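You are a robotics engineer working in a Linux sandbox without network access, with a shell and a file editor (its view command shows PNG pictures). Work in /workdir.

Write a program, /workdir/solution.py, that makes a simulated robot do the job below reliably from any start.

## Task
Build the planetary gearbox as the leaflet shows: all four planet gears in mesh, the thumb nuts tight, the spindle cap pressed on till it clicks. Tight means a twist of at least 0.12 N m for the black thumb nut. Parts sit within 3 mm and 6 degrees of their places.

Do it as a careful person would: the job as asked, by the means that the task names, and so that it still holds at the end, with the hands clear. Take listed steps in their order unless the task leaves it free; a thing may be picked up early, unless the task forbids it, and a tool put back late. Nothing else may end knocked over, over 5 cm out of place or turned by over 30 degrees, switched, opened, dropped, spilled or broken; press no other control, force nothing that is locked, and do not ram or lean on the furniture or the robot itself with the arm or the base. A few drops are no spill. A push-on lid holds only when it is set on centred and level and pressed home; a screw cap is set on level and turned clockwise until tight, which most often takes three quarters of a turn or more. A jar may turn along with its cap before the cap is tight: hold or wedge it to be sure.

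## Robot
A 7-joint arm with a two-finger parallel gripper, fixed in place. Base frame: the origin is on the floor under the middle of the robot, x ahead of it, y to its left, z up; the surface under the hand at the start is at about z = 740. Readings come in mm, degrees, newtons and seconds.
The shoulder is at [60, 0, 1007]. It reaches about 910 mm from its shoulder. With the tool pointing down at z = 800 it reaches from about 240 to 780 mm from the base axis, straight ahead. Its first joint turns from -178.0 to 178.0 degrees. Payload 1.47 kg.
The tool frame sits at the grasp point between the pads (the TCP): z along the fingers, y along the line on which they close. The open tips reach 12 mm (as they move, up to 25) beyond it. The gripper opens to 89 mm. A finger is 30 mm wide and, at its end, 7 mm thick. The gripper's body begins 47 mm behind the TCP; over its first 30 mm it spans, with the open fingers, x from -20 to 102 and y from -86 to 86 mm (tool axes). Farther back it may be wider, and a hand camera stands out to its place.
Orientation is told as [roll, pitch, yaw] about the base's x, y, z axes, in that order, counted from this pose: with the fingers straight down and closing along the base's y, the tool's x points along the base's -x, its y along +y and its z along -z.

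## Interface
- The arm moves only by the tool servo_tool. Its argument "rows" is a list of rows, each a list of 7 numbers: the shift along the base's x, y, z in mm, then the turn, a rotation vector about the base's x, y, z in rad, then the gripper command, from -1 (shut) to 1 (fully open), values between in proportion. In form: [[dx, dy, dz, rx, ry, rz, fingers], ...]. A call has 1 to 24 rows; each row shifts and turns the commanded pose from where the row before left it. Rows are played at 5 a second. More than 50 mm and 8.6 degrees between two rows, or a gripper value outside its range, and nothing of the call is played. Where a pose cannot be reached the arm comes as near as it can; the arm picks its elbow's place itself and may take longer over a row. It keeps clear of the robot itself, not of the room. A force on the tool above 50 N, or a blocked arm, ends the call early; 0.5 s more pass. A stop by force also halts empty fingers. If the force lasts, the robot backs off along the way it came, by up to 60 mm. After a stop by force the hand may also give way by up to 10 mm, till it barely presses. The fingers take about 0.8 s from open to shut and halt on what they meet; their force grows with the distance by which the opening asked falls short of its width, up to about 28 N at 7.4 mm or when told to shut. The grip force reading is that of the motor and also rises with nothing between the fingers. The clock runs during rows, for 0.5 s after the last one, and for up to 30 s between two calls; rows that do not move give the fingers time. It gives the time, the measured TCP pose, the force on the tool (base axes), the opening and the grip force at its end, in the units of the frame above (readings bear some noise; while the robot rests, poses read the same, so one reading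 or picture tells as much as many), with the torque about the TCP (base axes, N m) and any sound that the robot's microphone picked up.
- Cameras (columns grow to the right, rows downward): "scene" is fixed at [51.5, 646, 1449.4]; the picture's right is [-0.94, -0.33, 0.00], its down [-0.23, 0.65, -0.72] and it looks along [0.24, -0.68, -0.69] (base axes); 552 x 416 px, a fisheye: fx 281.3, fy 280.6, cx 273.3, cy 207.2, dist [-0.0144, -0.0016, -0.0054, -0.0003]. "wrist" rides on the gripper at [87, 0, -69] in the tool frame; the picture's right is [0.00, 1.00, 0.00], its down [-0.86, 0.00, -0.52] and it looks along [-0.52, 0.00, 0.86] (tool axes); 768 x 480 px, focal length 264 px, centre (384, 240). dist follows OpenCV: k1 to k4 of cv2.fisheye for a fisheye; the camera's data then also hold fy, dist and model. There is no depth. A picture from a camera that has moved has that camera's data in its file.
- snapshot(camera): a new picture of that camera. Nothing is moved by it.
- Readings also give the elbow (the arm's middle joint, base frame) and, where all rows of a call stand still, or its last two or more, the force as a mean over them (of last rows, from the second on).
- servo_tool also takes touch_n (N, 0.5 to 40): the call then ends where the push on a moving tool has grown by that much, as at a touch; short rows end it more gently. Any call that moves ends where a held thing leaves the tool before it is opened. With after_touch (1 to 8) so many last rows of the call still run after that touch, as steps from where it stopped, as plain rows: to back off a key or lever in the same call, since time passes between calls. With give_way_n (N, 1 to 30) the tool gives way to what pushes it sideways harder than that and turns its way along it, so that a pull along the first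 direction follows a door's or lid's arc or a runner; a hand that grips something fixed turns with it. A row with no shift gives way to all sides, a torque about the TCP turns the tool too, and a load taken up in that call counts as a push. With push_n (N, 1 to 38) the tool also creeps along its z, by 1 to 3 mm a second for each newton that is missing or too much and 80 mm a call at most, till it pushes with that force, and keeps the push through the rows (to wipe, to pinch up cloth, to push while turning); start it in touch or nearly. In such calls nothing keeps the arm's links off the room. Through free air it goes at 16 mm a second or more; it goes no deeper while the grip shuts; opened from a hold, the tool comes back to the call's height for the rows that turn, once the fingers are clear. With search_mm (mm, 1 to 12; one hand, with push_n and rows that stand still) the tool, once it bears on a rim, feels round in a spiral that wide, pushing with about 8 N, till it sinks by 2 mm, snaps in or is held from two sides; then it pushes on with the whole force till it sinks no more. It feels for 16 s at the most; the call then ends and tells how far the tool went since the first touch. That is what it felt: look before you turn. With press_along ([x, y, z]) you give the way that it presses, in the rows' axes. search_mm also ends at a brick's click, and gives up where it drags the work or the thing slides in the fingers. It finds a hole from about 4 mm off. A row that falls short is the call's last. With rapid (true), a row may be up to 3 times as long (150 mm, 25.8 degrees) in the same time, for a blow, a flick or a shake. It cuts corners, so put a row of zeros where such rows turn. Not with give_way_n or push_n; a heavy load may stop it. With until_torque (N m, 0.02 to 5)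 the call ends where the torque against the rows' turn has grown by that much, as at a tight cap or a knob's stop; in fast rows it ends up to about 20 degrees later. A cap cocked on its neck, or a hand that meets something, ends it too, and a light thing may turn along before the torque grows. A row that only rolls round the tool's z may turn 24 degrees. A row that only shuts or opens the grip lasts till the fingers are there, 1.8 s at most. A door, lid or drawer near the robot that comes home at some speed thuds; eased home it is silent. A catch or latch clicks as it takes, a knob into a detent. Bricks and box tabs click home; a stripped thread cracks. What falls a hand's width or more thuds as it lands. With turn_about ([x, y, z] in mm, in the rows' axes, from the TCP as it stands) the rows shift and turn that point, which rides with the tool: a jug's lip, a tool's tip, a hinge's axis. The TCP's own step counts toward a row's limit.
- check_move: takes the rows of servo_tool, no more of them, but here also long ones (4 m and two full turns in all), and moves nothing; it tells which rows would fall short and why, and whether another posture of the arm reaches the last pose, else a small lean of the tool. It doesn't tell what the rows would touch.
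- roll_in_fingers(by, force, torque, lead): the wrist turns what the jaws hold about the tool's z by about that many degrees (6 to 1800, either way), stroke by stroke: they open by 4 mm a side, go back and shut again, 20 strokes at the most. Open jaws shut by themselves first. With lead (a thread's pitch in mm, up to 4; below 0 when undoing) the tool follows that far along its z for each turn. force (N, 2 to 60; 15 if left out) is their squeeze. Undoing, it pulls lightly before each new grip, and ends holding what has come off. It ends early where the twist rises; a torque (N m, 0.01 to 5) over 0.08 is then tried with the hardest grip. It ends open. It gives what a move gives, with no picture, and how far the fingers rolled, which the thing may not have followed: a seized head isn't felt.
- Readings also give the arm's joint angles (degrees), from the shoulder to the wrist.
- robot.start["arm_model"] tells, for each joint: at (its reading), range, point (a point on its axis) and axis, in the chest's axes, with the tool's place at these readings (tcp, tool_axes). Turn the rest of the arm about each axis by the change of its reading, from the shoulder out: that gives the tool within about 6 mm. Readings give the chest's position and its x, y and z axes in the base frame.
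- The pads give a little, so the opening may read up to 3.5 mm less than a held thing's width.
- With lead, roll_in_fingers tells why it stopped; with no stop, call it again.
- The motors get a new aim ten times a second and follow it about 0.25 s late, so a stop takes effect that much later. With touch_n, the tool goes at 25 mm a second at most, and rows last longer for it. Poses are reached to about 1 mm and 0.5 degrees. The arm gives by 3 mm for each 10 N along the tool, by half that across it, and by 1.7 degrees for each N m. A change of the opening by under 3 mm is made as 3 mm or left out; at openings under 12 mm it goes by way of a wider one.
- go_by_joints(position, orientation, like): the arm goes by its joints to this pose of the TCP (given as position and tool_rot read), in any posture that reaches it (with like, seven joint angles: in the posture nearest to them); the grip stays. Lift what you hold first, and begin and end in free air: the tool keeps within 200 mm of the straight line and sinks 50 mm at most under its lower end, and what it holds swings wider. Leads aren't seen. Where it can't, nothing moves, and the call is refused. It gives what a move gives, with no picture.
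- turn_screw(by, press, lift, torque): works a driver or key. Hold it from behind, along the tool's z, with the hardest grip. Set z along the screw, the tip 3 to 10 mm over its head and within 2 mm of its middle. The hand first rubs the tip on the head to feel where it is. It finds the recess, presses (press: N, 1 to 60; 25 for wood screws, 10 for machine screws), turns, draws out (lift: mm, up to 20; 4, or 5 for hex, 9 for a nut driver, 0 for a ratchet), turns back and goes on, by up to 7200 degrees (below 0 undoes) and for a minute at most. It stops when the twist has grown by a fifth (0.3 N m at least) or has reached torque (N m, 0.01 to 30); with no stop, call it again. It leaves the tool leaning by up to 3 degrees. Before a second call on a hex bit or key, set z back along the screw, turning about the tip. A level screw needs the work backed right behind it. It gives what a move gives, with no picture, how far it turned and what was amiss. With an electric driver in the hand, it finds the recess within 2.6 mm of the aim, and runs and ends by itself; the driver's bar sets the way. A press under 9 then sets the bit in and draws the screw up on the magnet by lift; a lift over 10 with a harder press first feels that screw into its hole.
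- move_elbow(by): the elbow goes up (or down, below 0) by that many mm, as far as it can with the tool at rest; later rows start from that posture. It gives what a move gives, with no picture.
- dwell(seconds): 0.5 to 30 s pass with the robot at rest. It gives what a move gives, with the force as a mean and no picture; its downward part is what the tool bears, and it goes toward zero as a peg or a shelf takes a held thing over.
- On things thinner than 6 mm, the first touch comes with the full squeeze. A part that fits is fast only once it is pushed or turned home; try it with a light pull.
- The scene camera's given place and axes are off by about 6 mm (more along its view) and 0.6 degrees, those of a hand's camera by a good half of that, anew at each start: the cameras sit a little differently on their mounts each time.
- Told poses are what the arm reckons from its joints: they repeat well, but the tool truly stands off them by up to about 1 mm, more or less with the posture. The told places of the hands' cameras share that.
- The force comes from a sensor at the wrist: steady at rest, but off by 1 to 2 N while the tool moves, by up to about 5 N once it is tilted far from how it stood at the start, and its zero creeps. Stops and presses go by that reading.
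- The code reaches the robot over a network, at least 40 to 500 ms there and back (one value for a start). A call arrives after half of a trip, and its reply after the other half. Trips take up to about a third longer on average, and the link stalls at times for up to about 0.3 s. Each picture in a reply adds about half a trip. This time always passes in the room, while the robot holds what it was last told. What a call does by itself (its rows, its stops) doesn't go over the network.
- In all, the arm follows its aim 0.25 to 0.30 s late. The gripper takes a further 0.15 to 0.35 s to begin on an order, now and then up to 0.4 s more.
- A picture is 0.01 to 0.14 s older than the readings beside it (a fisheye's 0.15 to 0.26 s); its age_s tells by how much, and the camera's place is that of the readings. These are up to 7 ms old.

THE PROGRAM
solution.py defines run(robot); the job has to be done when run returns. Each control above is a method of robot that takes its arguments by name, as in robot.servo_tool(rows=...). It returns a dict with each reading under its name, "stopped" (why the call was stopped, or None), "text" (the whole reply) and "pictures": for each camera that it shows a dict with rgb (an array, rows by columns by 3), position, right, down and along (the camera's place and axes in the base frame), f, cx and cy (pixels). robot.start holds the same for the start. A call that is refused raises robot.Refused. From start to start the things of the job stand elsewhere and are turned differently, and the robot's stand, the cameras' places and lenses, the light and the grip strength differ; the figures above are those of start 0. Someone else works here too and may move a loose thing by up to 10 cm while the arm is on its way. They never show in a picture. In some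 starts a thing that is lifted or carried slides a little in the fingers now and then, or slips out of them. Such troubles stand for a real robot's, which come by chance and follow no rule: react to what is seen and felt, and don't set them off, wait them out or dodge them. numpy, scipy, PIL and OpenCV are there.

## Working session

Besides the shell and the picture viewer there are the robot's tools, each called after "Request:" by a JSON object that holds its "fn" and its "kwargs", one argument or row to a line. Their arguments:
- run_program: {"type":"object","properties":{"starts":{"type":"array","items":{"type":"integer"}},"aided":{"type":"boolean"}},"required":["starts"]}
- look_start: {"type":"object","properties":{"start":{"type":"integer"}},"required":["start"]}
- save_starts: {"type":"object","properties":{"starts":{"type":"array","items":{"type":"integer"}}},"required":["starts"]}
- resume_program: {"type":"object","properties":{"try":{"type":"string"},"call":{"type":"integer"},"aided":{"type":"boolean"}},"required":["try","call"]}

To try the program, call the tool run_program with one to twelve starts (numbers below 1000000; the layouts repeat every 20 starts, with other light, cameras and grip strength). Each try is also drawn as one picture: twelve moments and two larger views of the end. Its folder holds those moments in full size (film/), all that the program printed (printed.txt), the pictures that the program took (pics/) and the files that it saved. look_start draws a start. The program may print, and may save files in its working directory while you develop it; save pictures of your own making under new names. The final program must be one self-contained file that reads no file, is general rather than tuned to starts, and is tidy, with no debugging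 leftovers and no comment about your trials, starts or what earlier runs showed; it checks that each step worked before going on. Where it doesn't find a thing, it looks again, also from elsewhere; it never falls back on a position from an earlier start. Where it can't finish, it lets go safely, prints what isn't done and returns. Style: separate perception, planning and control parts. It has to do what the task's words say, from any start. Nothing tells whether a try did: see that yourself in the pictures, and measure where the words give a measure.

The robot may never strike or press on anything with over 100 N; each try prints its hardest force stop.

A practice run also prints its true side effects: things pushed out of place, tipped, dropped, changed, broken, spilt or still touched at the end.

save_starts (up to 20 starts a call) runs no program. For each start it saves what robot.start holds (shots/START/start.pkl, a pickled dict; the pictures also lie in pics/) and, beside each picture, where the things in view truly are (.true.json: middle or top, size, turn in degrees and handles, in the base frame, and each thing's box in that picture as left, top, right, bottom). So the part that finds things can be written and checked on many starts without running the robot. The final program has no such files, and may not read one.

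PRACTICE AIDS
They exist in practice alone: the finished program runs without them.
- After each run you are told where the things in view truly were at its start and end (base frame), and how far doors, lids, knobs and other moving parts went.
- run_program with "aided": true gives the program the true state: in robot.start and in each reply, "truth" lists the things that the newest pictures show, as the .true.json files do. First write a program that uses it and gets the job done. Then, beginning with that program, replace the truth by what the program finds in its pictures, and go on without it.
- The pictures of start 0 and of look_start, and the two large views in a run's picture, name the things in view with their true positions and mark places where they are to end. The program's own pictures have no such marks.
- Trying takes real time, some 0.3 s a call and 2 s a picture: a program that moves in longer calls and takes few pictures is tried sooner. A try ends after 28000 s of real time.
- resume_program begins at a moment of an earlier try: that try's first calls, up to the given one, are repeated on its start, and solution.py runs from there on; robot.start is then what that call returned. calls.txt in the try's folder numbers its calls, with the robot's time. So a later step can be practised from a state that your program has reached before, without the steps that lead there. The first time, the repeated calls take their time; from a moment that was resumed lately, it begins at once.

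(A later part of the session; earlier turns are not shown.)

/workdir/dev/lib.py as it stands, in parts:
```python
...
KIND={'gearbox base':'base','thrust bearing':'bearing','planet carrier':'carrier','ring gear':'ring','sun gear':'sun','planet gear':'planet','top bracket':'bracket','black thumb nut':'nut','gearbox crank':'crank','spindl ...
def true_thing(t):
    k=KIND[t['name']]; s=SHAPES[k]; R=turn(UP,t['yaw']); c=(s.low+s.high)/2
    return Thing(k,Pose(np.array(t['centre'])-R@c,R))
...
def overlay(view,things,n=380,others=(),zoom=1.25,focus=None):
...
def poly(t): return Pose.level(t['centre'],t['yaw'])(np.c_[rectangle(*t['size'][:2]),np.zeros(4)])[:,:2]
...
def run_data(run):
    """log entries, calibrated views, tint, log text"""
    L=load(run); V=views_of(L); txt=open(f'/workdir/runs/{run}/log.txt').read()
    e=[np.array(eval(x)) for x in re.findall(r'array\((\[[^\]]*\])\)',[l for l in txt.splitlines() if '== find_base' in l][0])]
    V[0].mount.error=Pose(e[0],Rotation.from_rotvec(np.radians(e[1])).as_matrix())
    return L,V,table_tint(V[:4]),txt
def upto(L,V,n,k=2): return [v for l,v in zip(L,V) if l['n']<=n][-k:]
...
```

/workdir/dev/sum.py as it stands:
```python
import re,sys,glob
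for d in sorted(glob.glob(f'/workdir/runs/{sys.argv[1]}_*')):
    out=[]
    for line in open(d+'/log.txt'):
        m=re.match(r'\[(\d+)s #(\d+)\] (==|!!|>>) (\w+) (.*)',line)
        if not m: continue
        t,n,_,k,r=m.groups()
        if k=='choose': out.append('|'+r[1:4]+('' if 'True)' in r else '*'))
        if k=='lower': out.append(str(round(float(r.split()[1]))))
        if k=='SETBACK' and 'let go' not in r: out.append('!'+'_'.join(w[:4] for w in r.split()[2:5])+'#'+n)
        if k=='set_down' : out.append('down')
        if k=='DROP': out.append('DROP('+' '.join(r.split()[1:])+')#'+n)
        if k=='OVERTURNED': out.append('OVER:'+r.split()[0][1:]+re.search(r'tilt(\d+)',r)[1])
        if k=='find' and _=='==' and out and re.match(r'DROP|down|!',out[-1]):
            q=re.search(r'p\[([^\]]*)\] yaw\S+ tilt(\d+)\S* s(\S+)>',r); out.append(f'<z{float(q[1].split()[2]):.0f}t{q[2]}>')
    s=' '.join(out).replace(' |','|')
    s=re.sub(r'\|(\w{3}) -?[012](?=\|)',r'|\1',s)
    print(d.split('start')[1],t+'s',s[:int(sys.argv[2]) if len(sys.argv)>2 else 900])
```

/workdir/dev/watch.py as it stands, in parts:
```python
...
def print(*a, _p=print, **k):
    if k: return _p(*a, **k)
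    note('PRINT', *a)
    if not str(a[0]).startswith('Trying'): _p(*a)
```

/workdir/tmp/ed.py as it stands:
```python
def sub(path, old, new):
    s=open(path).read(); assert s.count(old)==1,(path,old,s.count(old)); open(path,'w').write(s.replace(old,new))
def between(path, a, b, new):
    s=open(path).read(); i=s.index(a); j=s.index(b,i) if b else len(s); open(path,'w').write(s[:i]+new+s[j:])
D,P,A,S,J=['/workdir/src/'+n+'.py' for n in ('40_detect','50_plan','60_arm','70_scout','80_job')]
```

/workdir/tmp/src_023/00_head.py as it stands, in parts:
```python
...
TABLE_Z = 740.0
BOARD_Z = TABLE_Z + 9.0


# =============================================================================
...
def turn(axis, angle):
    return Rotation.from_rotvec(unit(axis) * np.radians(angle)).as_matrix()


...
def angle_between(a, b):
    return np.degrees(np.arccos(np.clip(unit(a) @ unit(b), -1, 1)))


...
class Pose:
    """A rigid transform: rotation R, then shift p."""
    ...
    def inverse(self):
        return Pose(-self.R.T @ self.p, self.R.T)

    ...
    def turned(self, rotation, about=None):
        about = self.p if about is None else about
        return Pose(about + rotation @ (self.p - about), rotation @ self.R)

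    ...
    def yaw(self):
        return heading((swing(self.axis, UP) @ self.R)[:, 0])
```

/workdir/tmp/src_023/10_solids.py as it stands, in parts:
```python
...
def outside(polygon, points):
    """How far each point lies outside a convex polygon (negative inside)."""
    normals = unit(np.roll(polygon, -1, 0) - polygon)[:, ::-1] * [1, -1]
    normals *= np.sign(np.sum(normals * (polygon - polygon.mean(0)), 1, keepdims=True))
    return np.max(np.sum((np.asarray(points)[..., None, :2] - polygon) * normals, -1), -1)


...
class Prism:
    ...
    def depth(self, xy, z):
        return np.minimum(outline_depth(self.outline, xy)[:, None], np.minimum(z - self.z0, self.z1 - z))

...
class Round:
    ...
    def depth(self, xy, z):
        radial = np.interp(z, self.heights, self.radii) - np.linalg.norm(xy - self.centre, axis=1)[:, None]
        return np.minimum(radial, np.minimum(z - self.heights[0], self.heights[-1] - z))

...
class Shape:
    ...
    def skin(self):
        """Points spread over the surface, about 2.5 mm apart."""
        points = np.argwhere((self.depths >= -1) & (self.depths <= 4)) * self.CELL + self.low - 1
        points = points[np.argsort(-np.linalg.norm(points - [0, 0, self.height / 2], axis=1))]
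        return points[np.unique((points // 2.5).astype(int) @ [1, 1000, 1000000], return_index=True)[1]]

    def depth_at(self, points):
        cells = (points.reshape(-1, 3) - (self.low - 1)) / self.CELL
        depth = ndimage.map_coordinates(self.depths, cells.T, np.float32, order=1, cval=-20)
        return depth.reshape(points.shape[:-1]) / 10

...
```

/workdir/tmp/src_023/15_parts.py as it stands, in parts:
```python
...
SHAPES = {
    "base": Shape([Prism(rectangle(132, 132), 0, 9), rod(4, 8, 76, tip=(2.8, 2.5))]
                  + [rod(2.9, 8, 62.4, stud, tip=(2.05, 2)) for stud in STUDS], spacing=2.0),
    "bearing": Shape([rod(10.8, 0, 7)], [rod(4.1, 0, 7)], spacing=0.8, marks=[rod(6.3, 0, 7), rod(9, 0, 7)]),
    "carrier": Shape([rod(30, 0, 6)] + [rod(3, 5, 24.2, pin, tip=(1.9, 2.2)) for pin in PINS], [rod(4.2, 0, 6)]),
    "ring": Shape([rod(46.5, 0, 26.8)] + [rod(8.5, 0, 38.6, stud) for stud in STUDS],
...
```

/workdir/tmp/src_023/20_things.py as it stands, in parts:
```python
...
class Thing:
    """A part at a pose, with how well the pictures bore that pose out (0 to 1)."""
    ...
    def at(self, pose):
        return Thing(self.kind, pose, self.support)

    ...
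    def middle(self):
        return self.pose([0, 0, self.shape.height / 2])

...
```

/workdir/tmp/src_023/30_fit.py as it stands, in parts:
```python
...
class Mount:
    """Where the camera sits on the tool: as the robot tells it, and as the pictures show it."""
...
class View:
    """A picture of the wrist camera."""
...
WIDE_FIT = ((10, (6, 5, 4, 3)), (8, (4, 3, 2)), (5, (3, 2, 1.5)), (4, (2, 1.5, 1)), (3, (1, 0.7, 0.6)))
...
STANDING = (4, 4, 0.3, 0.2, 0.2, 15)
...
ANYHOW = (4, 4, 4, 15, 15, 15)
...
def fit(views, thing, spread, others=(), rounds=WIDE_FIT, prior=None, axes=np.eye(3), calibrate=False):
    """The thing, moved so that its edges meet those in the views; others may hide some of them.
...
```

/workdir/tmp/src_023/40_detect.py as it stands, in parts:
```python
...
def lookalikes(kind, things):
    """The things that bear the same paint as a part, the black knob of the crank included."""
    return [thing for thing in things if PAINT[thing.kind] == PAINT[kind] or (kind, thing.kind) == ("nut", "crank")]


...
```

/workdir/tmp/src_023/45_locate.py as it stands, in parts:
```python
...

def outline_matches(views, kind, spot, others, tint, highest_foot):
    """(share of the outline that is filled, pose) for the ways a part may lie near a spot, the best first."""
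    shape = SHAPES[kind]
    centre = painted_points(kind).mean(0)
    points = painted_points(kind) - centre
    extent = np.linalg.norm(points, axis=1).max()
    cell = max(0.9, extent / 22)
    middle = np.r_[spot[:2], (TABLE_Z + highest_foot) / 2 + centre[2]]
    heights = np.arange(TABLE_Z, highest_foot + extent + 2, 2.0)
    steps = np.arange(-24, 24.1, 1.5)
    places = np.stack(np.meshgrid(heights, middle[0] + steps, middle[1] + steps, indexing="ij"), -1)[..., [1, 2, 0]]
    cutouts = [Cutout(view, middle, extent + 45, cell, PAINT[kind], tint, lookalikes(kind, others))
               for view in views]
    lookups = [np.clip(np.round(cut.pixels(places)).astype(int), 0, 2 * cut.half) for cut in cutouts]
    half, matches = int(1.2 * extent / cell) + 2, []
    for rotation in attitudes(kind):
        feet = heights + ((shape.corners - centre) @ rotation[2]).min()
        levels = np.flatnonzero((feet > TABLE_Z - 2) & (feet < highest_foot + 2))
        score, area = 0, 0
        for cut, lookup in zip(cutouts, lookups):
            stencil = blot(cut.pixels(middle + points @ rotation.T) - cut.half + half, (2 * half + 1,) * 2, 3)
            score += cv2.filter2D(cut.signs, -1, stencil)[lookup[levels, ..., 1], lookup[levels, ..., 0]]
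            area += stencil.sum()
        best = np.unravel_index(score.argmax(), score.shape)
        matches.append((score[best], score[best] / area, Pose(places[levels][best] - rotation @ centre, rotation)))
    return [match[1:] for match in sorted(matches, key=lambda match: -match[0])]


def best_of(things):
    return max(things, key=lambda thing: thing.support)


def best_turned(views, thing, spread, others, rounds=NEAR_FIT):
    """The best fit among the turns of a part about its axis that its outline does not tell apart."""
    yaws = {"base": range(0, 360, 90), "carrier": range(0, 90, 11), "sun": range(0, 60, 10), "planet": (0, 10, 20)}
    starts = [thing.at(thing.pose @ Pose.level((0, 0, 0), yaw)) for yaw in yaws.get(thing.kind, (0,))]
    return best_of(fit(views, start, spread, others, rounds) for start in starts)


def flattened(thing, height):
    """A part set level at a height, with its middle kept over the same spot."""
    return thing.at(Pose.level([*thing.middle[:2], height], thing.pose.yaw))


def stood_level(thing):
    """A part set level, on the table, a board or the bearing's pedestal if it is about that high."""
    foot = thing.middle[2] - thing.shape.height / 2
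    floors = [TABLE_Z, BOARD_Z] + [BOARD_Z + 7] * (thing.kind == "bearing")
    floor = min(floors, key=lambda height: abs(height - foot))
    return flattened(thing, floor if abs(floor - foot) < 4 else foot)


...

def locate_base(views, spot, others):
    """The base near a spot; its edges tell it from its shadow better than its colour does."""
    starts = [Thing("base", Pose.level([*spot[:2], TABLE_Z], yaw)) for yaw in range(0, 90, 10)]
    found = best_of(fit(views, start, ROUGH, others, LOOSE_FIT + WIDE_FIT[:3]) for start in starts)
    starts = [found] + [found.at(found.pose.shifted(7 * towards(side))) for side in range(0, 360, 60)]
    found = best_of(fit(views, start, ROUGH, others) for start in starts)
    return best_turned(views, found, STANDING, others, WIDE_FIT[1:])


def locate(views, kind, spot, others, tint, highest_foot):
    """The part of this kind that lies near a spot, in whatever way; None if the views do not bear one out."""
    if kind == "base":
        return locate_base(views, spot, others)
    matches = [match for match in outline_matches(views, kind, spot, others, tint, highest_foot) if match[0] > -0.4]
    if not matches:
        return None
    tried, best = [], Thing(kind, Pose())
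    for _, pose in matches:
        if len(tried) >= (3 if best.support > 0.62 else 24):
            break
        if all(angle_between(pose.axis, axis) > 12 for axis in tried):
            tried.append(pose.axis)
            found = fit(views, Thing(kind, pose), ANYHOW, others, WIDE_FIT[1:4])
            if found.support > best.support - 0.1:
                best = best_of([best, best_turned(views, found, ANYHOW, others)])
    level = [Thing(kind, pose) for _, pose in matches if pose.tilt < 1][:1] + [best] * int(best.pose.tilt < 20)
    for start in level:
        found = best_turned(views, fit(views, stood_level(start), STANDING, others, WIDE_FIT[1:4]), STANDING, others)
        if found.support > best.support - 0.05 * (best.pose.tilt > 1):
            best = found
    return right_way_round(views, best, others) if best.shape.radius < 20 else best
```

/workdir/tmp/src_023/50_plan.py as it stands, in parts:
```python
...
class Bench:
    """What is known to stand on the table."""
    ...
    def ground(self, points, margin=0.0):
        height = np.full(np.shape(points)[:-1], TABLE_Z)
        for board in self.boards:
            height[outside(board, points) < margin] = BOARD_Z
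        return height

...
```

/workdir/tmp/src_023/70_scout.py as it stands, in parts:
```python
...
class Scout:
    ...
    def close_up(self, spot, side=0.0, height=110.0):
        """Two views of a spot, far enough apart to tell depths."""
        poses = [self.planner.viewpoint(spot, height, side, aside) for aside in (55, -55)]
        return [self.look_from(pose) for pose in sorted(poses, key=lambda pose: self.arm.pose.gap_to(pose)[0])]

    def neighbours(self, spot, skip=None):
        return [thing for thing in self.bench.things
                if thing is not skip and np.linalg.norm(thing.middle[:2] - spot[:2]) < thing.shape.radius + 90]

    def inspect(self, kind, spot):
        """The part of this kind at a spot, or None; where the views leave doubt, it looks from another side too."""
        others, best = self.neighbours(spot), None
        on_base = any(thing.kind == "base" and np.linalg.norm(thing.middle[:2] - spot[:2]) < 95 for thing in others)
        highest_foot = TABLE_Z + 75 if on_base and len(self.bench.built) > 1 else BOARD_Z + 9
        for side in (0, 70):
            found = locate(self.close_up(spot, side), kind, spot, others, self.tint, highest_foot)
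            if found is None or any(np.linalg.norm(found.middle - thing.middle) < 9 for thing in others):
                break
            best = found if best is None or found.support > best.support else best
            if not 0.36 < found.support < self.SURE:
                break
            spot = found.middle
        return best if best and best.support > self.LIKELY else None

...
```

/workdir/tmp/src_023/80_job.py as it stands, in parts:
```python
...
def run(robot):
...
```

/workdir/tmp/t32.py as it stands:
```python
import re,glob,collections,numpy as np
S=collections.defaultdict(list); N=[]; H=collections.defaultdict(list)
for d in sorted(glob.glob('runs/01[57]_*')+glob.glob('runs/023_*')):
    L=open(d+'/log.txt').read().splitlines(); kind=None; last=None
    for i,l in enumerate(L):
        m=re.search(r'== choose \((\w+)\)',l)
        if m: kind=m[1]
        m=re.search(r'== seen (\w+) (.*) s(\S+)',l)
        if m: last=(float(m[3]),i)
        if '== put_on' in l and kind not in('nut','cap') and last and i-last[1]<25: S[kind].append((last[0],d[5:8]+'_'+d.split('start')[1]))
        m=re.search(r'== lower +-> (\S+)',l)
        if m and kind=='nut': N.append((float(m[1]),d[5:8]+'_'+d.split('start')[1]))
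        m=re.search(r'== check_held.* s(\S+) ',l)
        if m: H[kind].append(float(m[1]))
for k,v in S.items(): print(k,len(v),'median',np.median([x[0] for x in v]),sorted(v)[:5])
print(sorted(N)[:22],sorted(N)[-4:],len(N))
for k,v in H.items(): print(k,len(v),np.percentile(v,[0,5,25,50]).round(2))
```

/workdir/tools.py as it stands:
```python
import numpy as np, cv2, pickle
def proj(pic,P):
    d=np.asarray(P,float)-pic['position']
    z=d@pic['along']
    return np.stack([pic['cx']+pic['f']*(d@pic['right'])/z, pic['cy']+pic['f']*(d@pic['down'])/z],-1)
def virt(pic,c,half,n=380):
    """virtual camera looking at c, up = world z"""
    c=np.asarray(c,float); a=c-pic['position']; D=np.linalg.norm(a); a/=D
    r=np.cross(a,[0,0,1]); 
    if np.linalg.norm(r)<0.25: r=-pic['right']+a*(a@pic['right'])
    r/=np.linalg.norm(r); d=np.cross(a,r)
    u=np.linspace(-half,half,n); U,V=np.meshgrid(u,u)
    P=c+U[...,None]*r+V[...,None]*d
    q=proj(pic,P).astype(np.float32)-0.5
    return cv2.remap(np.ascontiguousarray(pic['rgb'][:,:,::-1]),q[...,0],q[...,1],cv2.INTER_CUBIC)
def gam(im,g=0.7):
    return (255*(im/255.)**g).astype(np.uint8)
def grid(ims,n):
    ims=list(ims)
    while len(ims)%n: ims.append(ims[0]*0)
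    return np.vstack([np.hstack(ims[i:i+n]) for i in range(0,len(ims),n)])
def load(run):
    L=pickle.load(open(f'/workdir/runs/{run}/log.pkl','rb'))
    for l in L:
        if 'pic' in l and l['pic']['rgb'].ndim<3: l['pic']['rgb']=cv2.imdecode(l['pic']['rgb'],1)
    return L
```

```bash
cd /workdir && cat >> tmp/t32.py <<'E'
print('015/017',np.sort([x for x,r in N if r[:3]!='023']))
print('023',[(x,r[4:]) for x,r in sorted(N) if r[:3]=='023' and x>-3])
E
python tmp/t32.py | tail -4; cat tmp/t6.py; grep -n "nut" runs/023_start110/log.txt | grep -E "==|!!" | cut -c1-220 | sed -n 8,40p
```

```text
 4.4  4.4  4.52 4.6  4.7  4.7  4.77 4.8  4.87 4.9  5.   5.1  5.12 5.16
 5.17 5.2  5.26 5.28 5.35 5.38 5.39 5.41 5.44 5.45 5.52 5.55 5.64 5.68
 5.69 5.7  5.73 5.87 5.87 5.9  5.97 6.   6.19 6.25 6.43]
023 [(-1.36, '111'), (0.39, '111'), (0.58, '107'), (2.86, '107'), (3.73, '111'), (4.25, '104'), (4.54, '118'), (4.61, '104'), (4.69, '104'), (4.91, '111'), (5.01, '106'), (5.26, '110'), (5.27, '107'), (5.28, '113'), (5.4, '107'), (5.44, '106'), (5.45, '118'), (5.58, '113'), (6.03, '106'), (10.62, '110'), (10.67, '110'), (10.8, '110'), (10.86, '110'), (10.94, '110'), (10.94, '110'), (11.01, '110'), (11.01, '110'), (11.1, '110'), (11.14, '110'), (11.19, '110'), (11.28, '110'), (11.4, '110'), (11.43, '110')]
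exec(open('/workdir/dev/lib.py').read())
ims=[]
for s in map(int,sys.argv[2:]):
    L,V,T=data(s); tint=table_tint(V[:3]); out=[]; t0=time.time(); E=[]; F=[]
    for i,l in enumerate(L):
        if 'tag' in l and (i-6)%2==0:
            k,spot=l['tag']; t1=time.time(); r=locate(V[i:i+2],k,spot,[],tint)
            t=min([t for t in T if KIND.get(t['name'])==k],key=lambda t:np.linalg.norm(t['centre']-spot))
            if r is None: out.append(f'{k} NONE'); continue
            tt=t.get('tilt',0); ey=wrap(r.pose.yaw-t['yaw'],PERIOD[k] or 1)
            ez=r.foot-t['foot_top_z'][0]; ev=r.middle-t['centre'] if k not in('ring','bracket','crank') else np.zeros(3)
            if tt<1 and k not in('ring','bracket','crank'): E.append([*ev[:2],ez])
            bad=np.linalg.norm(ev[:2])>2.5 or (tt<1 and abs(ez)>2) or abs(r.pose.tilt-tt)>3 or r.support<0.5 or (tt<3 and abs(ey)>2.5)
            if bad: out.append(f"{k} e{ev[:2].round(1)} z{ez:.1f} tilt{r.pose.tilt:.0f}/{tt:.0f} y{ey:.0f} s{r.support:.2f}")
            if bad: ims.append(label(np.hstack([overlay(v,[r],170,zoom=1.5) for v in V[i:i+2]]),f'{s} {k} {r.support:.2f}'))
    print(s,round(time.time()-t0),np.mean(E,0),'; '.join(out),flush=True)
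pickle.dump(ims,open(sys.argv[1],'wb'))
664:[737s #418] == seen nut [-0.3  0.   0. ] [ 0.  -0.  -0.6] s0.70
741:[857s #488] == put_on   TRUTH base [549.0, 305.0, 778.0] y-38 t0; nut [582.0, 348.0, 805.0] y104 t0 cpu1.1
742:[857s #488] == choose (nut) -> (<nut p[648.36  57.46 749.23] yaw2.7 tilt0.1 s0.74>, <grip w24 c0.5 lean0 p[ 0.   0.  32.6]>, True)  cpu1.1
745:[863s #490] == seen nut [-0.3  0.  -0. ] [-0.  -0.   1.3] s0.72
755:[879s #498] == DROP nut r67 z810
756:[879s #498] !! SETBACK the nut was let go
766:[888s #505] == inspect (nut, [480.74 283.46]) -> <nut p[482.07 285.7  749.49] yaw-2.7 tilt0.0 s0.73>  cpu1.4
767:[888s #505] == find  -> <nut p[482.07 285.7  749.49] yaw-2.7 tilt0.0 s0.73>  cpu1.5
768:[888s #505] == choose (nut) -> (<nut p[482.07 285.7  749.49] yaw-2.7 tilt0.0 s0.73>, <grip w24 c0.8 lean0 p[-3.5 -3.5 32.6]>, True)  cpu1.6
771:[893s #507] == seen nut [-0.1 -0.1  0. ] [-0.  -0.  -7.8] s0.52
785:[909s #516] !! SETBACK the nut did not land on its stud
801:[928s #528] == inspect (nut, [387.48 468.1 ]) -> <nut p[389.1  468.74 749.08] yaw-5.4 tilt0.0 s0.77>  cpu0.7
802:[928s #528] == find  -> <nut p[389.1  468.74 749.08] yaw-5.4 tilt0.0 s0.77>  cpu0.8
803:[928s #528] == choose (nut) -> (<nut p[389.1  468.74 749.08] yaw-5.4 tilt0.0 s0.77>, <grip w24 c0.5 lean0 p[ 0.   0.  32.6]>, True)  cpu0.8
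806:[931s #530] == seen nut [-0.1 -0.2 -0. ] [ 0.1 -0.  -0.8] s0.77
821:[948s #540] !! SETBACK the nut did not land on its stud
836:[966s #551] == inspect (nut, [388.98 466.6 ]) -> <nut p[389.3  468.23 748.73] yaw-3.2 tilt0.0 s0.78>  cpu0.8
837:[966s #551] == find  -> <nut p[389.3  468.23 748.73] yaw-3.2 tilt0.0 s0.78>  cpu1.0
838:[966s #551] == choose (nut) -> (<nut p[389.3  468.23 748.73] yaw-3.2 tilt0.0 s0.78>, <grip w24 c0.5 lean0 p[ 0.   0.  32.6]>, True)  cpu0.9
841:[970s #553] == seen nut [ 0.2 -0.   0. ] [ 0. -0. -3.] s0.76
855:[986s #562] !! SETBACK the nut did not land on its stud
870:[1004s #573] == inspect (nut, [388.98 468.1 ]) -> <nut p[389.76 468.56 748.78] yaw-7.8 tilt0.0 s0.77>  cpu0.8
871:[1004s #573] == find  -> <nut p[389.76 468.56 748.78] yaw-7.8 tilt0.0 s0.77>  cpu0.9
872:[1004s #573] == choose (nut) -> (<nut p[389.76 468.56 748.78] yaw-7.8 tilt0.0 s0.77>, <grip w24 c0.5 lean0 p[ 0.   0.  32.6]>, True)  cpu0.9
875:[1007s #575] == seen nut [ 0.  -0.1 -0. ] [ 0.  -0.  -0.5] s0.77
889:[1023s #584] !! SETBACK the nut did not land on its stud
904:[1041s #595] == inspect (nut, [388.98 465.1 ]) -> <nut p[389.21 466.42 749.05] yaw-4.4 tilt0.0 s0.77>  cpu0.8
905:[1041s #595] == find  -> <nut p[389.21 466.42 749.05] yaw-4.4 tilt0.0 s0.77>  cpu0.9
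906:[1041s #595] == choose (nut) -> (<nut p[389.21 466.42 749.05] yaw-4.4 tilt0.0 s0.77>, <grip w24 c0.5 lean0 p[ 0.   0.  32.6]>, True)  cpu0.8
909:[1045s #597] == seen nut [ 0.1  0.1 -0. ] [ 0.  -0.  -2.6] s0.75
923:[1060s #606] !! SETBACK the nut did not land on its stud
938:[1078s #617] == inspect (nut, [388.98 466.6 ]) -> <nut p[390.19 467.84 748.62] yaw-7.0 tilt0.0 s0.77>  cpu0.7
939:[1078s #617] == find  -> <nut p[390.19 467.84 748.62] yaw-7.0 tilt0.0 s0.77>  cpu0.8
```

```bash
cd /workdir && python dev/sum.py 023 700 | grep -E "^(110|113|118) "; grep -E "==|!!" runs/023_start110/log.txt | sed -n '/#39[0-9]\]/,/#520\]/p' | cut -c1-260 | grep -vE "find|inspect|choose" | head -40; sed -n 776,785p runs/023_start110/log.txt | cut -c1-330
```

```text
110 3156s down <z758t89> down <z764t179> OVER:cap179|bea DROP(r96 z800)#124 <z740t0>|bea|car !slip_out_of#154 <z746t11>|car|rin DROP(r49 z838)#187 <z747t7>|rin|sun|pla|pla DROP(r36 z825)#250 <z753t89>|pla|pla* down <z749t0>|pla DROP(r11 z825)#299 <z783t73>|pla* down <z749t0>|pla 0 !cann_get_at#341 <z780t77> !cann_get_at#347 <z781t76> !cann_get_at#353 <z780t77> !cann_get_at#359 <z781t76> !cann_get_at#365 <z781t77> !cann_get_at#371 <z781t77> !cann_get_at#377 <z780t77> !cann_get_at#383|bra !slip_out_of#391 <z749t0>|bra 12 2|nut 5|nut DROP(r67 z810)#498 <z749t0>|nut 11 !did_not_land#516 down <z749t0>|nut 11 !did_not_land#540 down <z749t0>|nut 11 !did_not_land#562 down <z749t0>|nut 11 !did_not_land#584 dow
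113 1353s down <z764t179> OVER:cap179|bea DROP(r14 z824)#108 <z750t0>|bea|car|rin 50 -1|sun !is_no_long#163 <z749t0>|sun DROP(r39 z826)#179 <z756t101>|sun* down <z749t0>|sun|pla DROP(r89 z784)#229 <z740t0>|pla|pla|pla|pla* down !slip_out_of#289 <z754t90>|pla* down !slip_out_of#304 <z754t90>|pla* down <z749t0>|pla DROP(r37 z824)#339 <z764t90> !cann_get_at#346 <z763t90> !cann_get_at#352 <z763t90> !cann_get_at#358 <z763t89> !cann_get_at#364 <z764t90> !cann_get_at#370|bra|nut DROP(r34 z817)#395|nut 6|nut 5|cra 7 5 5 6 5 -2|cap* down <z758t92>|cap* down <z749t0>|cap 1
118 2095s OVER:planet152|bea|car DROP(r85 z798)#104 <z750t1>|car|rin|sun !did_not_get#147 <z749t0>|sun|pla|pla DROP(r71 z811)#191 <z740t0>|pla|pla !slip_out_of#224 <z749t0>|pla|pla* !did_not_get#252 <z759t151>|pla* down <z762t90>|pla* down <z749t0>|pla|bra|nut DROP(r41 z823)#336 <z784t48>|nut 5|nut DROP(r55 z810)#497 <z749t0>|nut 5 !cann_get_at#579 <z784t0> !cann_get_at#665 <z776t85>|nut* !did_not_get#716 <z782t62>|nut !is_no_long#804 <z734t0> !cann_get_at#848 <z734t0> !cann_get_at#894 <z734t0> !cann_get_at#944 <z733t0> !cann_get_at#980|cra 8 1|cap DROP(r27 z838)#1009 <z778t0> !cann_get_at#1016 <z778t0> !cann_get_at#1022 <z778t0> !cann_get_at#1028 <z778t0> !cann_get_at#1034 <z778t0> !cann_get_at#1040 
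[694s #390] == check_held  -> True p[34.5 -0.2 26.8] axis[ 0.2 -0.3] yaw-90.2 s0.70 cpu0.0
[696s #391] !! SETBACK the bracket slipped out of the fingers
[707s #400] == seen bracket [-0.1  0.2 -0.7] [-0.  -0.1 -0. ] s0.74
[714s #405] == check_held  -> True p[35.  -0.1 26.7] axis[0.1 0. ] yaw-89.9 s0.70 cpu0.0
[719s #407] == check_held  -> False p[37.2 -0.2 29.6] axis[ 3.7 -0. ] yaw-90.1 s0.75 cpu0.1
[719s #407] == check_built  -> True [('base', [548.6, 305.9], -37.5, 0.76), ('carrier', [548.9, 306.0], -1.7, 0.69), ('sun', [548.9, 305.8], -4.4, 0.58)] cpu0.2
[721s #409] == check_held  -> True p[37.2 -0.2 29.6] axis[ 3.7 -0. ] yaw-90.1 s0.75 cpu0.0
[721s #409] == check_built  -> True [('base', [548.7, 305.9], -37.5, 0.76), ('carrier', [548.9, 306.0], -2.6, 0.72), ('sun', [548.8, 305.9], -4.2, 0.65)] cpu0.1
[726s #411] == lower  -> 11.69  cpu0.0
[730s #413] == lower  -> 1.79  cpu0.0
[733s #416] == check_built  -> True [('base', [548.9, 306.0], -37.5, 0.76), ('carrier', [548.9, 305.9], -2.7, 0.74), ('sun', [549.1, 305.7], -3.5, 0.73)] cpu0.1
[733s #416] == seen bracket [ 0.3 -0.1  1.9] [ 3.9 -3.1  0. ] s0.80
[733s #416] == put_on   TRUTH base [549.0, 305.0, 778.0] y-38 t0; bracket [558.0, 315.0, 797.0] y-38 t5 cpu0.9
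[737s #418] == seen nut [-0.3  0.   0. ] [ 0.  -0.  -0.6] s0.70
[743s #423] == check_held  -> True p[-0.3 -0.1 32.2] axis[-0.5  0. ] yaw30.0 s0.77 cpu0.0
[750s #426] == check_held  -> True p[-0.3 -0.1 32.2] axis[-0.1 -0. ] yaw30.0 s0.56 cpu0.1
[750s #426] == check_built  -> True [('base', [549.2, 305.6], -37.5, 0.76), ('carrier', [548.9, 305.7], -3.1, 0.46), ('sun', [549.4, 305.0], -7.1, 0.48)] cpu0.3
[754s #428] == lower  -> 5.26  cpu0.0
[854s #486] == tighten  -> 0.21  cpu0.2
[854s #486] == run_down  -> 0.21  cpu0.5
[857s #488] == put_on   TRUTH base [549.0, 305.0, 778.0] y-38 t0; nut [582.0, 348.0, 805.0] y104 t0 cpu1.1
[863s #490] == seen nut [-0.3  0.  -0. ] [-0.  -0.   1.3] s0.72
[869s #495] == check_held  -> True p[-0.3 -0.1 32.2] axis[-0.5 -0. ] yaw0.0 s0.76 cpu0.0
[879s #498] == DROP nut r67 z810
[879s #498] !! SETBACK the nut was let go
[893s #507] == seen nut [-0.1 -0.1  0. ] [-0.  -0.  -7.8] s0.52
[900s #512] == check_held  -> True p[ 5.  -0.1 32.6] axis[-0.2 -0. ] yaw45.0 s0.77 cpu0.0
[906s #514] == check_held  -> True p[ 5.1 -0.1 32.6] axis[-0.1 -0.1] yaw45.0 s0.52 cpu0.1
[906s #514] == check_built  -> True [('base', [550.2, 305.5], -37.5, 0.76), ('carrier', [549.8, 305.7], -3.1, 0.46), ('sun', [550.2, 305.7], -9.9, 0.52)] cpu0.2
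[909s #516] == lower  -> 11.01  cpu0.0
[909s #516] !! SETBACK the nut did not land on its stud
[931s #530] == seen nut [-0.1 -0.2 -0. ] [ 0.1 -0.  -0.8] s0.77
[938s #535] == check_held  -> True p[ 0.  -0.2 32.6] axis[-0.4 -0. ] yaw60.0 s0.78 cpu0.0
[945s #538] == check_held  -> True p[ 0.  -0.1 32.6] axis[-0.2 -0. ] yaw60.0 s0.55 cpu0.0
[945s #538] == check_built  -> True [('base', [550.5, 305.5], -37.5, 0.76), ('carrier', [550.1, 305.7], -3.1, 0.46), ('sun', [550.4, 305.7], -11.4, 0.57)] cpu0.2
[948s #540] == lower  -> 11.01  cpu0.0
[948s #540] !! SETBACK the nut did not land on its stud
[970s #553] == seen nut [ 0.2 -0.   0. ] [ 0. -0. -3.] s0.76
[977s #558] == check_held  -> True p[ 0.  -0.1 32.6] axis[-0.2  0. ] yaw60.0 s0.78 cpu0.0
[982s #560] == check_held  -> True p[ 0.1 -0.1 32.6] axis[-0.1  0.1] yaw60.0 s0.55 cpu0.1
[900s #512]   snap 155
[900s #512] == check_held  -> True p[ 5.  -0.1 32.6] axis[-0.2 -0. ] yaw45.0 s0.77 cpu0.0
[906s #513]    servo_tool {'n': 21, 'd': [22.2, 29.5, 4.8]} -> [500.9, 312.5, 843.8] [0.1, -0.5, -7.6] F [-1.02, -0.2, 0.27] T [0.03, -0.15, -0.02] w 24.6 28.0 q [-2, 28, 42, 110, -24, 51, -121]   
[906s #514]   snap 156
[906s #514] == check_held  -> True p[ 5.1 -0.1 32.6] axis[-0.1 -0.1] yaw45.0 s0.52 cpu0.1
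[906s #514] == check_built  -> True [('base', [550.2, 305.5], -37.5, 0.76), ('carrier', [549.8, 305.7], -3.1, 0.46), ('sun', [550.2, 305.7], -9.9, 0.52)] cpu0.2
[908s #515]    servo_tool {'n': 3, 'd': [0.5, -0.6, -4.5]} -> [501.4, 312.5, 840.2] [0.0, 0.1, -7.6] F [-1.77, -0.04, 2.51] T [0.0, -0.02, -0.02] w 24.6 27.8 q [-2, 28, 41, 109, -24, 52, -121]   
[909s #516]    servo_tool {'touch_n': 5, 'n': 9, 'd': [0.0, 0.0, -14.0]} -> [502.3, 312.4, 840.0] [0.0, 0.0, -7.6] F [-0.6, -0.1, 0.7] T [0.03, -0.14, -0.02] w 24.6 27.7 q [-2, 28, 41, 109, -24, 51, -121] {'stopped in row 3': "the force on the tool changed by as much as was asked; the commanded pose now lies on the row's line, a
[909s #516] == lower  -> 11.01  cpu0.0
[909s #516] !! SETBACK the nut did not land on its stud
```

```bash
cd /workdir && cat > tmp/e1.py <<'E'
exec(open('/workdir/tmp/ed.py').read())
LOC='/workdir/src/45_locate.py'
between(LOC,'def stood_level(thing):','def locate_base(','''class Site:
    """Where a part is sought: a spot, the things known to stand near it, and the height of the ground."""

    def __init__(self, spot, others, ground):
        self.spot, self.others, self.ground = spot, others, ground
        self.on_build = len(others) > 1 and any(
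            thing.kind == "base" and np.linalg.norm(thing.middle[:2] - spot[:2]) < 95 for thing in others)
        self.highest_foot = TABLE_Z + 85 if self.on_build else BOARD_Z + 9

    def judged(self, thing):
        """A fit, with less support the more it sinks into the ground or into other things, or hangs in the air."""
        points = thing.skin
        depths = [other.shape.depth_at(other.pose.inverse()(points)) for other in self.others]
        inside = sum((depth > 1.2).mean() for depth in depths)
        sunk = (self.ground(points, -5) - points[:, 2]).max()
        aloft = (points[:, 2] - self.ground(points, 5)).min() - PEDESTAL * (thing.kind == "bearing")
        floating = aloft > 3 and all(depth.max() < -1.9 for depth in depths)
        doubt = 0.04 * np.clip(sunk - 1.5, 0, 6) + min(1.5 * inside, 0.3) + 0.06 * floating
        return Thing(thing.kind, thing.pose, thing.support - doubt)

    def stood(self, thing, overturned=False):
        """A part set level, or upside down, on the table, a board or the pedestal unless it lies clearly higher."""
        foot, lowest = thing.middle[2] - thing.shape.height / 2, self.ground(thing.middle[None], -5)[0]
        floors = [lowest, BOARD_Z] + [BOARD_Z + PEDESTAL] * (thing.kind == "bearing")
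        floor = min(floors, key=lambda height: abs(height - foot))
        level = flattened(thing, foot if self.on_build and foot > floor + 4 else floor)
        return level.at(level.pose.turned(turn([1, 0, 0], 180), level.middle)) if overturned else level


def settled(views, site, start, spread):
    """The best fit from a rough start."""
    found = fit(views, start, spread, site.others, WIDE_FIT[1:4])
    return site.judged(best_turned(views, found, spread, site.others))


def right_way_round(views, site, thing):
    """The fit of a small part or that of the part turned over, which has much the same outline."""
    centre = thing.skin.mean(0)
    flipped = thing.at(thing.pose.turned(turn(thing.pose.R[:, 0], 180), centre))
    rivals = [settled(views, site, flipped, ANYHOW), settled(views, site, site.stood(thing, True), STANDING)]
    return max(thing, *rivals, key=lambda found: found.support - 0.07 * found.pose.tilt / 180)


''')
between(LOC,'def locate(views, kind',None,'''def locate(views, kind, site, tint):
    """The part of this kind that lies at a site, in whatever way; None if the views do not bear one out."""
    if kind == "base":
        return locate_base(views, site.spot, site.others)
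    matches = [match for match in outline_matches(views, kind, site, tint) if match[0] > -0.4]
    if not matches:
        return None
    tried, best = [], Thing(kind, matches[0][1], -1.0)
    for _, pose in matches:
        if len(tried) >= (3 if best.support > 0.62 else 24):
            break
        if all(angle_between(pose.axis, axis) > 12 for axis in tried):
            tried.append(pose.axis)
            found = site.judged(fit(views, Thing(kind, pose), ANYHOW, site.others, WIDE_FIT[1:4]))
            if found.support > best.support - 0.1:
                best = best_of([best, site.judged(best_turned(views, found, ANYHOW, site.others))])
    level = [Thing(kind, pose) for _, pose in matches if pose.tilt < 1][:1] + [best] * int(best.pose.tilt < 20)
    for start in level:
        found = settled(views, site, site.stood(start), STANDING)
        if found.support > best.support - 0.05 * (best.pose.tilt > 1):
            best = found
    return right_way_round(views, site, best) if best.shape.radius < 20 else best
''')
sub(LOC,'def outline_matches(views, kind, spot, others, tint, highest_foot):','def outline_matches(views, kind, site, tint):')
sub(LOC,'''may lie near a spot, the best first."""
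    shape = SHAPES[kind]
''','''may lie at a site, the best first."""
    shape, highest_foot = SHAPES[kind], site.highest_foot
''')
sub(LOC,'np.r_[spot[:2], (TABLE_Z + highest_foot)','np.r_[site.spot[:2], (TABLE_Z + highest_foot)')
sub(LOC,'''lookalikes(kind, others))
               for view''','''lookalikes(kind, site.others))
               for view''')
sub('/workdir/src/00_head.py','BOARD_Z = TABLE_Z + 9.0\n','BOARD_Z = TABLE_Z + 9.0\nPEDESTAL = 7.0  # the bearing waits on a pedestal of this height\n')
between(S,'        others, best = self.neighbours(spot), None','            best = found if best','''        best = None
        for side in (0, 70):
            site = Site(spot, self.neighbours(spot), self.bench.ground)
            found = locate(self.close_up(spot, side), kind, site, self.tint)
            if found is None or any(np.linalg.norm(found.middle - thing.middle) < 9 for thing in site.others):
                break
''')
E
python tmp/e1.py && cat > tmp/t33.py <<'E'
exec(open('/workdir/dev/lib.py').read())
from multiprocessing import Pool
def mk(c):
    s,n,spot,t,W,m,tint,old,bs=c
    M=Mount(); M.told=Pose(m[0],m[1]); M.bias=m[2]; M.error=Pose(m[3],m[4]); V=[]
    for rgb,f,ce,p,R,op in W:
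        v=View.__new__(View); v.rgb,v.focal,v.centre,v.told,v.mount,v.opening=rgb,f,ce,Pose(p,R),M,op; v.size=np.array(rgb.shape[1::-1]); V.append(v)
    return V
def one(c):
    s,n,spot,t,W,m,tint,old,bs=c; V=mk(c); b=Bench(); b.boards=list({tuple(np.round(x.mean(0)/20)):x for x in bs}.values())
    L=load(f'023_start{s}'); l=[l for l in L if l['n']<=n][-1]
    oth=[true_thing(x) for x in l['truth'] if x['name'] in KIND and x is not t and x['centre']!=t['centre'] and x.get('tilt',0)<5 and np.linalg.norm(np.array(x['centre'][:2])-spot)<150]
    t0=time.time(); r=locate(V,'nut',Site(spot,oth,b.ground),tint)
    return f"{s} #{n} old z{old[0][2]:.0f} t{old[1]:.0f} s{old[2]} | true z{t['centre'][2]} t{t.get('tilt',0)} d{np.linalg.norm(np.array(t['centre'][:2])-spot):.0f} | "+('None' if r is None else f"mid z{r.middle[2]:.1f} t{r.pose.tilt:.0f} s{r.support:.2f} e{np.linalg.norm(r.middle-t['centre']):.1f} {time.time()-t0:.1f}s")
with Pool(2) as p: print('\n'.join(p.map(one,pickle.load(open('tmp/nuts.pk','rb')))))
E
time python tmp/t33.py
```

```text
103 #97 old z762 t89 s0.71 | true z761.0 t90 d4 | mid z762.2 t89 s0.71 e1.3 0.8s
103 #115 old z746 t0 s0.62 | true z756.0 t180 d1 | mid z757.3 t177 s0.64 e1.5 1.1s
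103 #133 old z762 t90 s0.72 | true z761.0 t90 d0 | mid z762.3 t90 s0.72 e1.4 0.8s
104 #331 old z736 t1 s0.7 | true z747.0 t180 d2 | mid z748.1 t178 s0.70 e1.5 1.2s
104 #354 old z748 t52 s0.66 | true z756.0 t180 d2 | mid z756.2 t178 s0.69 e1.1 1.7s
104 #505 old z742 t0 s0.63 | true z756.0 t180 d0 | mid z756.0 t178 s0.69 e0.5 1.6s
104 #529 old z744 t9 s0.64 | true z756.0 t180 d1 | mid z756.0 t177 s0.66 e1.0 0.7s
104 #552 old z743 t65 s0.47 | true z747.0 t0 d61 | mid z768.0 t63 s0.26 e72.9 2.6s
104 #586 old z762 t66 s0.47 | true z747.0 t0 d71 | mid z767.6 t61 s0.30 e71.6 2.2s
104 #604 old z768 t58 s0.5 | true z803.0 t0 d17 | mid z802.6 t0 s0.76 e1.3 1.0s
104 #620 old z740 t0 s0.79 | true z747.0 t0 d5 | mid z746.9 t0 s0.78 e1.0 1.1s
106 #97 old z761 t90 s0.75 | true z761.0 t90 d6 | mid z761.5 t91 s0.75 e0.7 0.7s
106 #114 old z747 t36 s0.65 | true z756.0 t180 d1 | mid z756.8 t177 s0.68 e1.1 1.8s
106 #131 old z742 t0 s0.65 | true z756.0 t180 d1 | mid z755.9 t177 s0.68 e0.5 1.6s
106 #433 old z748 t52 s0.67 | true z756.0 t180 d1 | mid z756.4 t177 s0.69 e0.5 0.8s
106 #602 old z744 t14 s0.62 | true z756.0 t180 d1 | mid z756.2 t177 s0.65 e1.0 0.7s
106 #619 old z741 t17 s0.77 | true z749.0 t17 d1 | mid z748.1 t17 s0.77 e0.9 1.0s
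107 #96 old z762 t90 s0.72 | true z761.0 t90 d4 | mid z761.6 t90 s0.72 e0.8 0.7s
107 #113 old z744 t0 s0.66 | true z756.0 t180 d1 | mid z756.1 t176 s0.65 e0.8 1.1s
107 #469 old z748 t52 s0.62 | true z756.0 t180 d1 | mid z756.9 t178 s0.64 e0.9 1.4s
107 #553 old z749 t0 s0.75 | true z756.0 t0 d2 | mid z756.5 t0 s0.75 e0.6 0.8s
107 #636 old z746 t0 s0.62 | true z756.0 t180 d2 | mid z753.1 t0 s0.58 e3.0 1.7s
107 #671 old z747 t46 s0.69 | true z750.0 t46 d3 | mid z751.7 t46 s0.69 e1.7 0.9s
109 #108 old z761 t90 s0.68 | true z761.0 t90 d4 | mid z760.5 t90 s0.68 e1.1 0.8s
109 #125 old z743 t0 s0.63 | true z756.0 t180 d1 | mid z756.0 t180 s0.64 e0.5 1.2s
109 #332 old z744 t0 s0.67 | true z757.0 t180 d3 | mid z756.4 t180 s0.64 e0.9 2.2s
109 #356 old z742 t0 s0.66 | true z756.0 t180 d1 | mid z755.2 t177 s0.69 e0.8 1.6s
109 #506 old z744 t1 s0.65 | true z757.0 t180 d0 | mid z756.4 t178 s0.66 e1.0 1.6s
109 #530 old z743 t0 s0.64 | true z756.0 t180 d1 | mid z755.6 t177 s0.68 e0.5 1.5s
109 #721 old z763 t177 s0.68 | true z756.0 t180 d0 | mid z755.9 t177 s0.67 e0.7 1.5s
109 #744 old z743 t0 s0.65 | true z756.0 t180 d1 | mid z755.4 t177 s0.66 e0.9 1.6s
111 #98 old z762 t91 s0.68 | true z761.0 t90 d4 | mid z761.0 t91 s0.68 e1.7 0.7s
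111 #115 old z744 t1 s0.64 | true z756.0 t180 d1 | mid z755.5 t177 s0.59 e1.0 1.3s
111 #348 old z746 t33 s0.65 | true z756.0 t180 d2 | mid z755.9 t177 s0.60 e1.2 1.6s
111 #438 old z743 t0 s0.63 | true z756.0 t180 d2 | mid z755.9 t177 s0.64 e1.2 1.6s
111 #605 old z794 t15 s0.6 | true z806.0 t165 d18 | mid z806.3 t164 s0.57 e1.6 1.7s
111 #713 old z735 t1 s0.68 | true z747.0 t180 d6 | mid z747.2 t178 s0.68 e1.1 1.1s
111 #731 old z743 t0 s0.61 | true z756.0 t180 d1 | mid z755.7 t177 s0.62 e1.4 1.5s
111 #850 old z745 t33 s0.64 | true z756.0 t180 d3 | mid z755.4 t177 s0.62 e1.2 2.0s
118 #387 old z784 t49 s0.51 | true z788.0 t79 d35 | mid z839.1 t127 s0.30 e82.1 2.2s
118 #508 old z749 t0 s0.79 | true z757.0 t0 d4 | mid z756.5 t0 s0.79 e1.1 2.7s
118 #603 old z784 t0 s0.51 | true z803.0 t0 d15 | mid z803.0 t1 s0.75 e0.3 0.9s
118 #685 old z781 t62 s0.56 | true z803.0 t0 d18 | mid z802.7 t0 s0.70 e0.7 0.9s
118 #709 old z776 t86 s0.63 | true z803.0 t0 d23 | mid z803.0 t0 s0.77 e0.6 1.1s
118 #736 old z789 t105 s0.53 | true z803.0 t0 d20 | mid z802.7 t0 s0.74 e0.5 0.8s
118 #766 old z782 t62 s0.58 | true z803.0 t0 d31 | mid z799.9 t87 s0.23 e9.5 2.4s
118 #774 old z743 t62 s0.55 | true z787.0 t73 d52 | mid z822.9 t51 s0.22 e75.4 1.8s
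118 #818 old z775 t98 s0.57 | true z803.0 t0 d28 | mid z802.7 t1 s0.76 e0.5 0.8s
118 #832 old z779 t97 s0.53 | true z803.0 t0 d18 | mid z803.0 t1 s0.76 e0.4 0.7s
118 #848 old z734 t0 s0.7 | true z803.0 t0 d53 | mid z759.4 t44 s0.19 e64.8 1.7s
118 #872 old z780 t100 s0.46 | true z803.0 t0 d31 | mid z795.1 t64 s0.18 e12.9 1.6s
118 #894 old z734 t0 s0.7 | true z803.0 t0 d54 | mid z757.8 t59 s0.27 e70.1 1.5s
118 #918 old z777 t96 s0.59 | true z803.0 t0 d30 | mid z798.9 t89 s0.27 e10.4 1.6s
118 #934 old z778 t96 s0.58 | true z803.0 t0 d13 | mid z802.3 t1 s0.65 e0.8 0.9s
118 #944 old z734 t0 s0.7 | true z803.0 t0 d52 | mid z755.7 t60 s0.19 e73.0 1.8s
real	1m41.076s
user	2m56.916s
sys	0m5.283s
```

```bash
cd /workdir && cat > tmp/t34.py <<'E'
exec(open('/workdir/dev/lib.py').read())
from multiprocessing import Pool
_rw=right_way_round; MARG=[]
def right_way_round(views, site, thing):
    centre = thing.skin.mean(0)
    flipped = thing.at(thing.pose.turned(turn(thing.pose.R[:, 0], 180), centre))
    rivals = [settled(views, site, flipped, ANYHOW), settled(views, site, site.stood(thing, True), STANDING)]
    MARG.append(max([r.support for r in rivals if angle_between(r.pose.axis,thing.pose.axis)>60]+[0])-thing.support)
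    return max(thing, *rivals, key=lambda found: found.support - 0.07 * found.pose.tilt / 180)
def one(run):
    L,V,tint,txt=run_data(run); out=[]; b=Bench(); b.boards=list({tuple(np.round(poly(t).mean(0)/20)):poly(t) for l in L for t in l['truth'] if 'board' in t['name']}.values())
    for m in re.finditer(r'#(\d+)\] == inspect \((\w+), \[([^\]]*)\]\) -> <\w+ p\[([^\]]*)\] yaw(\S+) tilt(\S+) s(\S+)>',txt):
        n,k,spot,p,tilt,s=int(m[1]),m[2],np.array(m[3].split(),float),np.array(m[4].split(),float),float(m[6]),float(m[7])
        if k=='base' or n>100: continue
        MARG.clear(); r=locate(upto(L,V,n),k,Site(spot,[],b.ground),tint)
        out.append((run[-2:],n,k,round(s,2),round(r.support,2),round(tilt),round(r.pose.tilt),round(float(np.linalg.norm(r.pose.p-p)),1),round(MARG[0],2) if MARG else -1))
    return out
runs=[d[5:] for r in sys.argv[1:] for d in sorted(glob.glob(f'runs/{r}*'))]
with Pool(2) as p: R=sum(p.map(one,runs),[])
pickle.dump(R,open('tmp/t34.pk','wb'))
print(len(R)); 
for x in R:
    if x[4]<x[3]-0.035 or abs(x[5]-x[6])>3 or x[7]>1.8: print(*x)
for k in ('bearing','sun','planet','nut','cap'):
    r=sorted([x for x in R if x[2]==k],key=lambda x:-x[8]); print(k,len(r),'median',np.median([x[8] for x in r]),[(x[0],x[1],float(x[4]),x[6],float(x[8])) for x in r[:4]])
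E
time python tmp/t34.py 015 017
```

```text
329
58 63 planet 0.66 0.51 152 153 0.3 0.08
bearing 24 median 0.0 [('45', 79, 0.69, 0, 0.02), ('86', 84, 0.7, 0, 0.01), ('89', 88, 0.75, 0, 0.01), ('41', 78, 0.79, 0, -0.0)]
sun 23 median -0.47 [('55', 59, 0.66, 103, -0.42), ('95', 59, 0.68, 103, -0.42), ('58', 59, 0.75, 0, -0.43), ('80', 59, 0.69, 0, -0.43)]
planet 92 median -0.29 [('58', 63, 0.51, 153, 0.08), ('53', 71, 0.67, 26, -0.19), ('89', 71, 0.61, 31, -0.2), ('80', 75, 0.66, 26, -0.21)]
nut 72 median -0.29 [('48', 43, 0.7, 89, -0.06), ('59', 47, 0.63, 48, -0.15), ('50', 42, 0.65, 17, -0.16), ('91', 43, 0.62, 15, -0.17)]
cap 24 median -0.12 [('86', 34, 0.65, 0, -0.06), ('59', 35, 0.72, 0, -0.07), ('50', 34, 0.71, 1, -0.09), ('80', 35, 0.7, 0, -0.09)]
real	3m57.536s
user	7m39.469s
sys	0m1.821s
```

```bash
cd /workdir && cat > tmp/t35.py <<'E'
exec(open('/workdir/dev/lib.py').read())
L,V,tint,txt=run_data('015_start58'); n=63
print([l[:200] for l in txt.splitlines() if 'inspect (planet' in l])
b=Bench(); b.boards=list({tuple(np.round(poly(t).mean(0)/20)):poly(t) for l in L for t in l['truth'] if 'board' in t['name']}.values())
m=re.search(r'#63\] == inspect \((\w+), \[([^\]]*)\]',txt); spot=np.array(m[2].split(),float)
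l=[l for l in L if l['n']<=n][-1]; print([{k:v for k,v in t.items() if k in('centre','tilt','foot_top_z')} for t in l['truth'] if 'planet g' in t['name']])
W=upto(L,V,n); r=locate(W,'planet',Site(spot,[],b.ground),tint); print(r.middle,r.foot,r.pose.tilt,r.support,[outside(x,r.middle) for x in b.boards])
cv2.imwrite('tmp/a.png',np.hstack([overlay(v,[r],300,zoom=2) for v in W]))
E
python tmp/t35.py
```

```text
['[109s #63] == inspect (planet, [127.68 475.17]) -> <planet p[124.55 477.18 758.76] yaw13.1 tilt151.5 s0.66>  cpu0.7', '[116s #67] == inspect (planet, [513.68 111.17]) -> <planet p[514.29 111.37 748.96] yaw11.3 tilt0.1 s0.73>  cpu3.4', '[126s #71] == inspect (planet, [213.68 419.17]) -> <planet p[214.64 420.45 748.96] yaw13.6 tilt0.1 s0.72>  cpu2.9', '[136s #75] == inspect (planet, [547.68  47.17]) -> <planet p[548.56  46.64 748.74] yaw17.4 tilt0.1 s0.74>  cpu3.3', '[371s #197] == inspect (planet, [229.69 493.18]) -> <planet p[230.69 493.23 748.82] yaw10.9 tilt0.1 s0.74>  cpu1.4']
[{'centre': [126.0, 476.0, 757.0], 'tilt': 29, 'foot_top_z': [737.0, 776.0]}, {'centre': [215.0, 420.0, 760.0], 'tilt': 0, 'foot_top_z': [749.0, 772.0]}, {'centre': [514.0, 111.0, 760.0], 'tilt': 0, 'foot_top_z': [749.0, 772.0]}, {'centre': [549.0, 46.0, 760.0], 'tilt': 0, 'foot_top_z': [749.0, 772.0]}]
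[127.61 473.06 748.28] 735.0506648912148 153.35790074232216 0.5097318324190605 [np.float64(5.29659624509992), np.float64(509.596179636932)]
```

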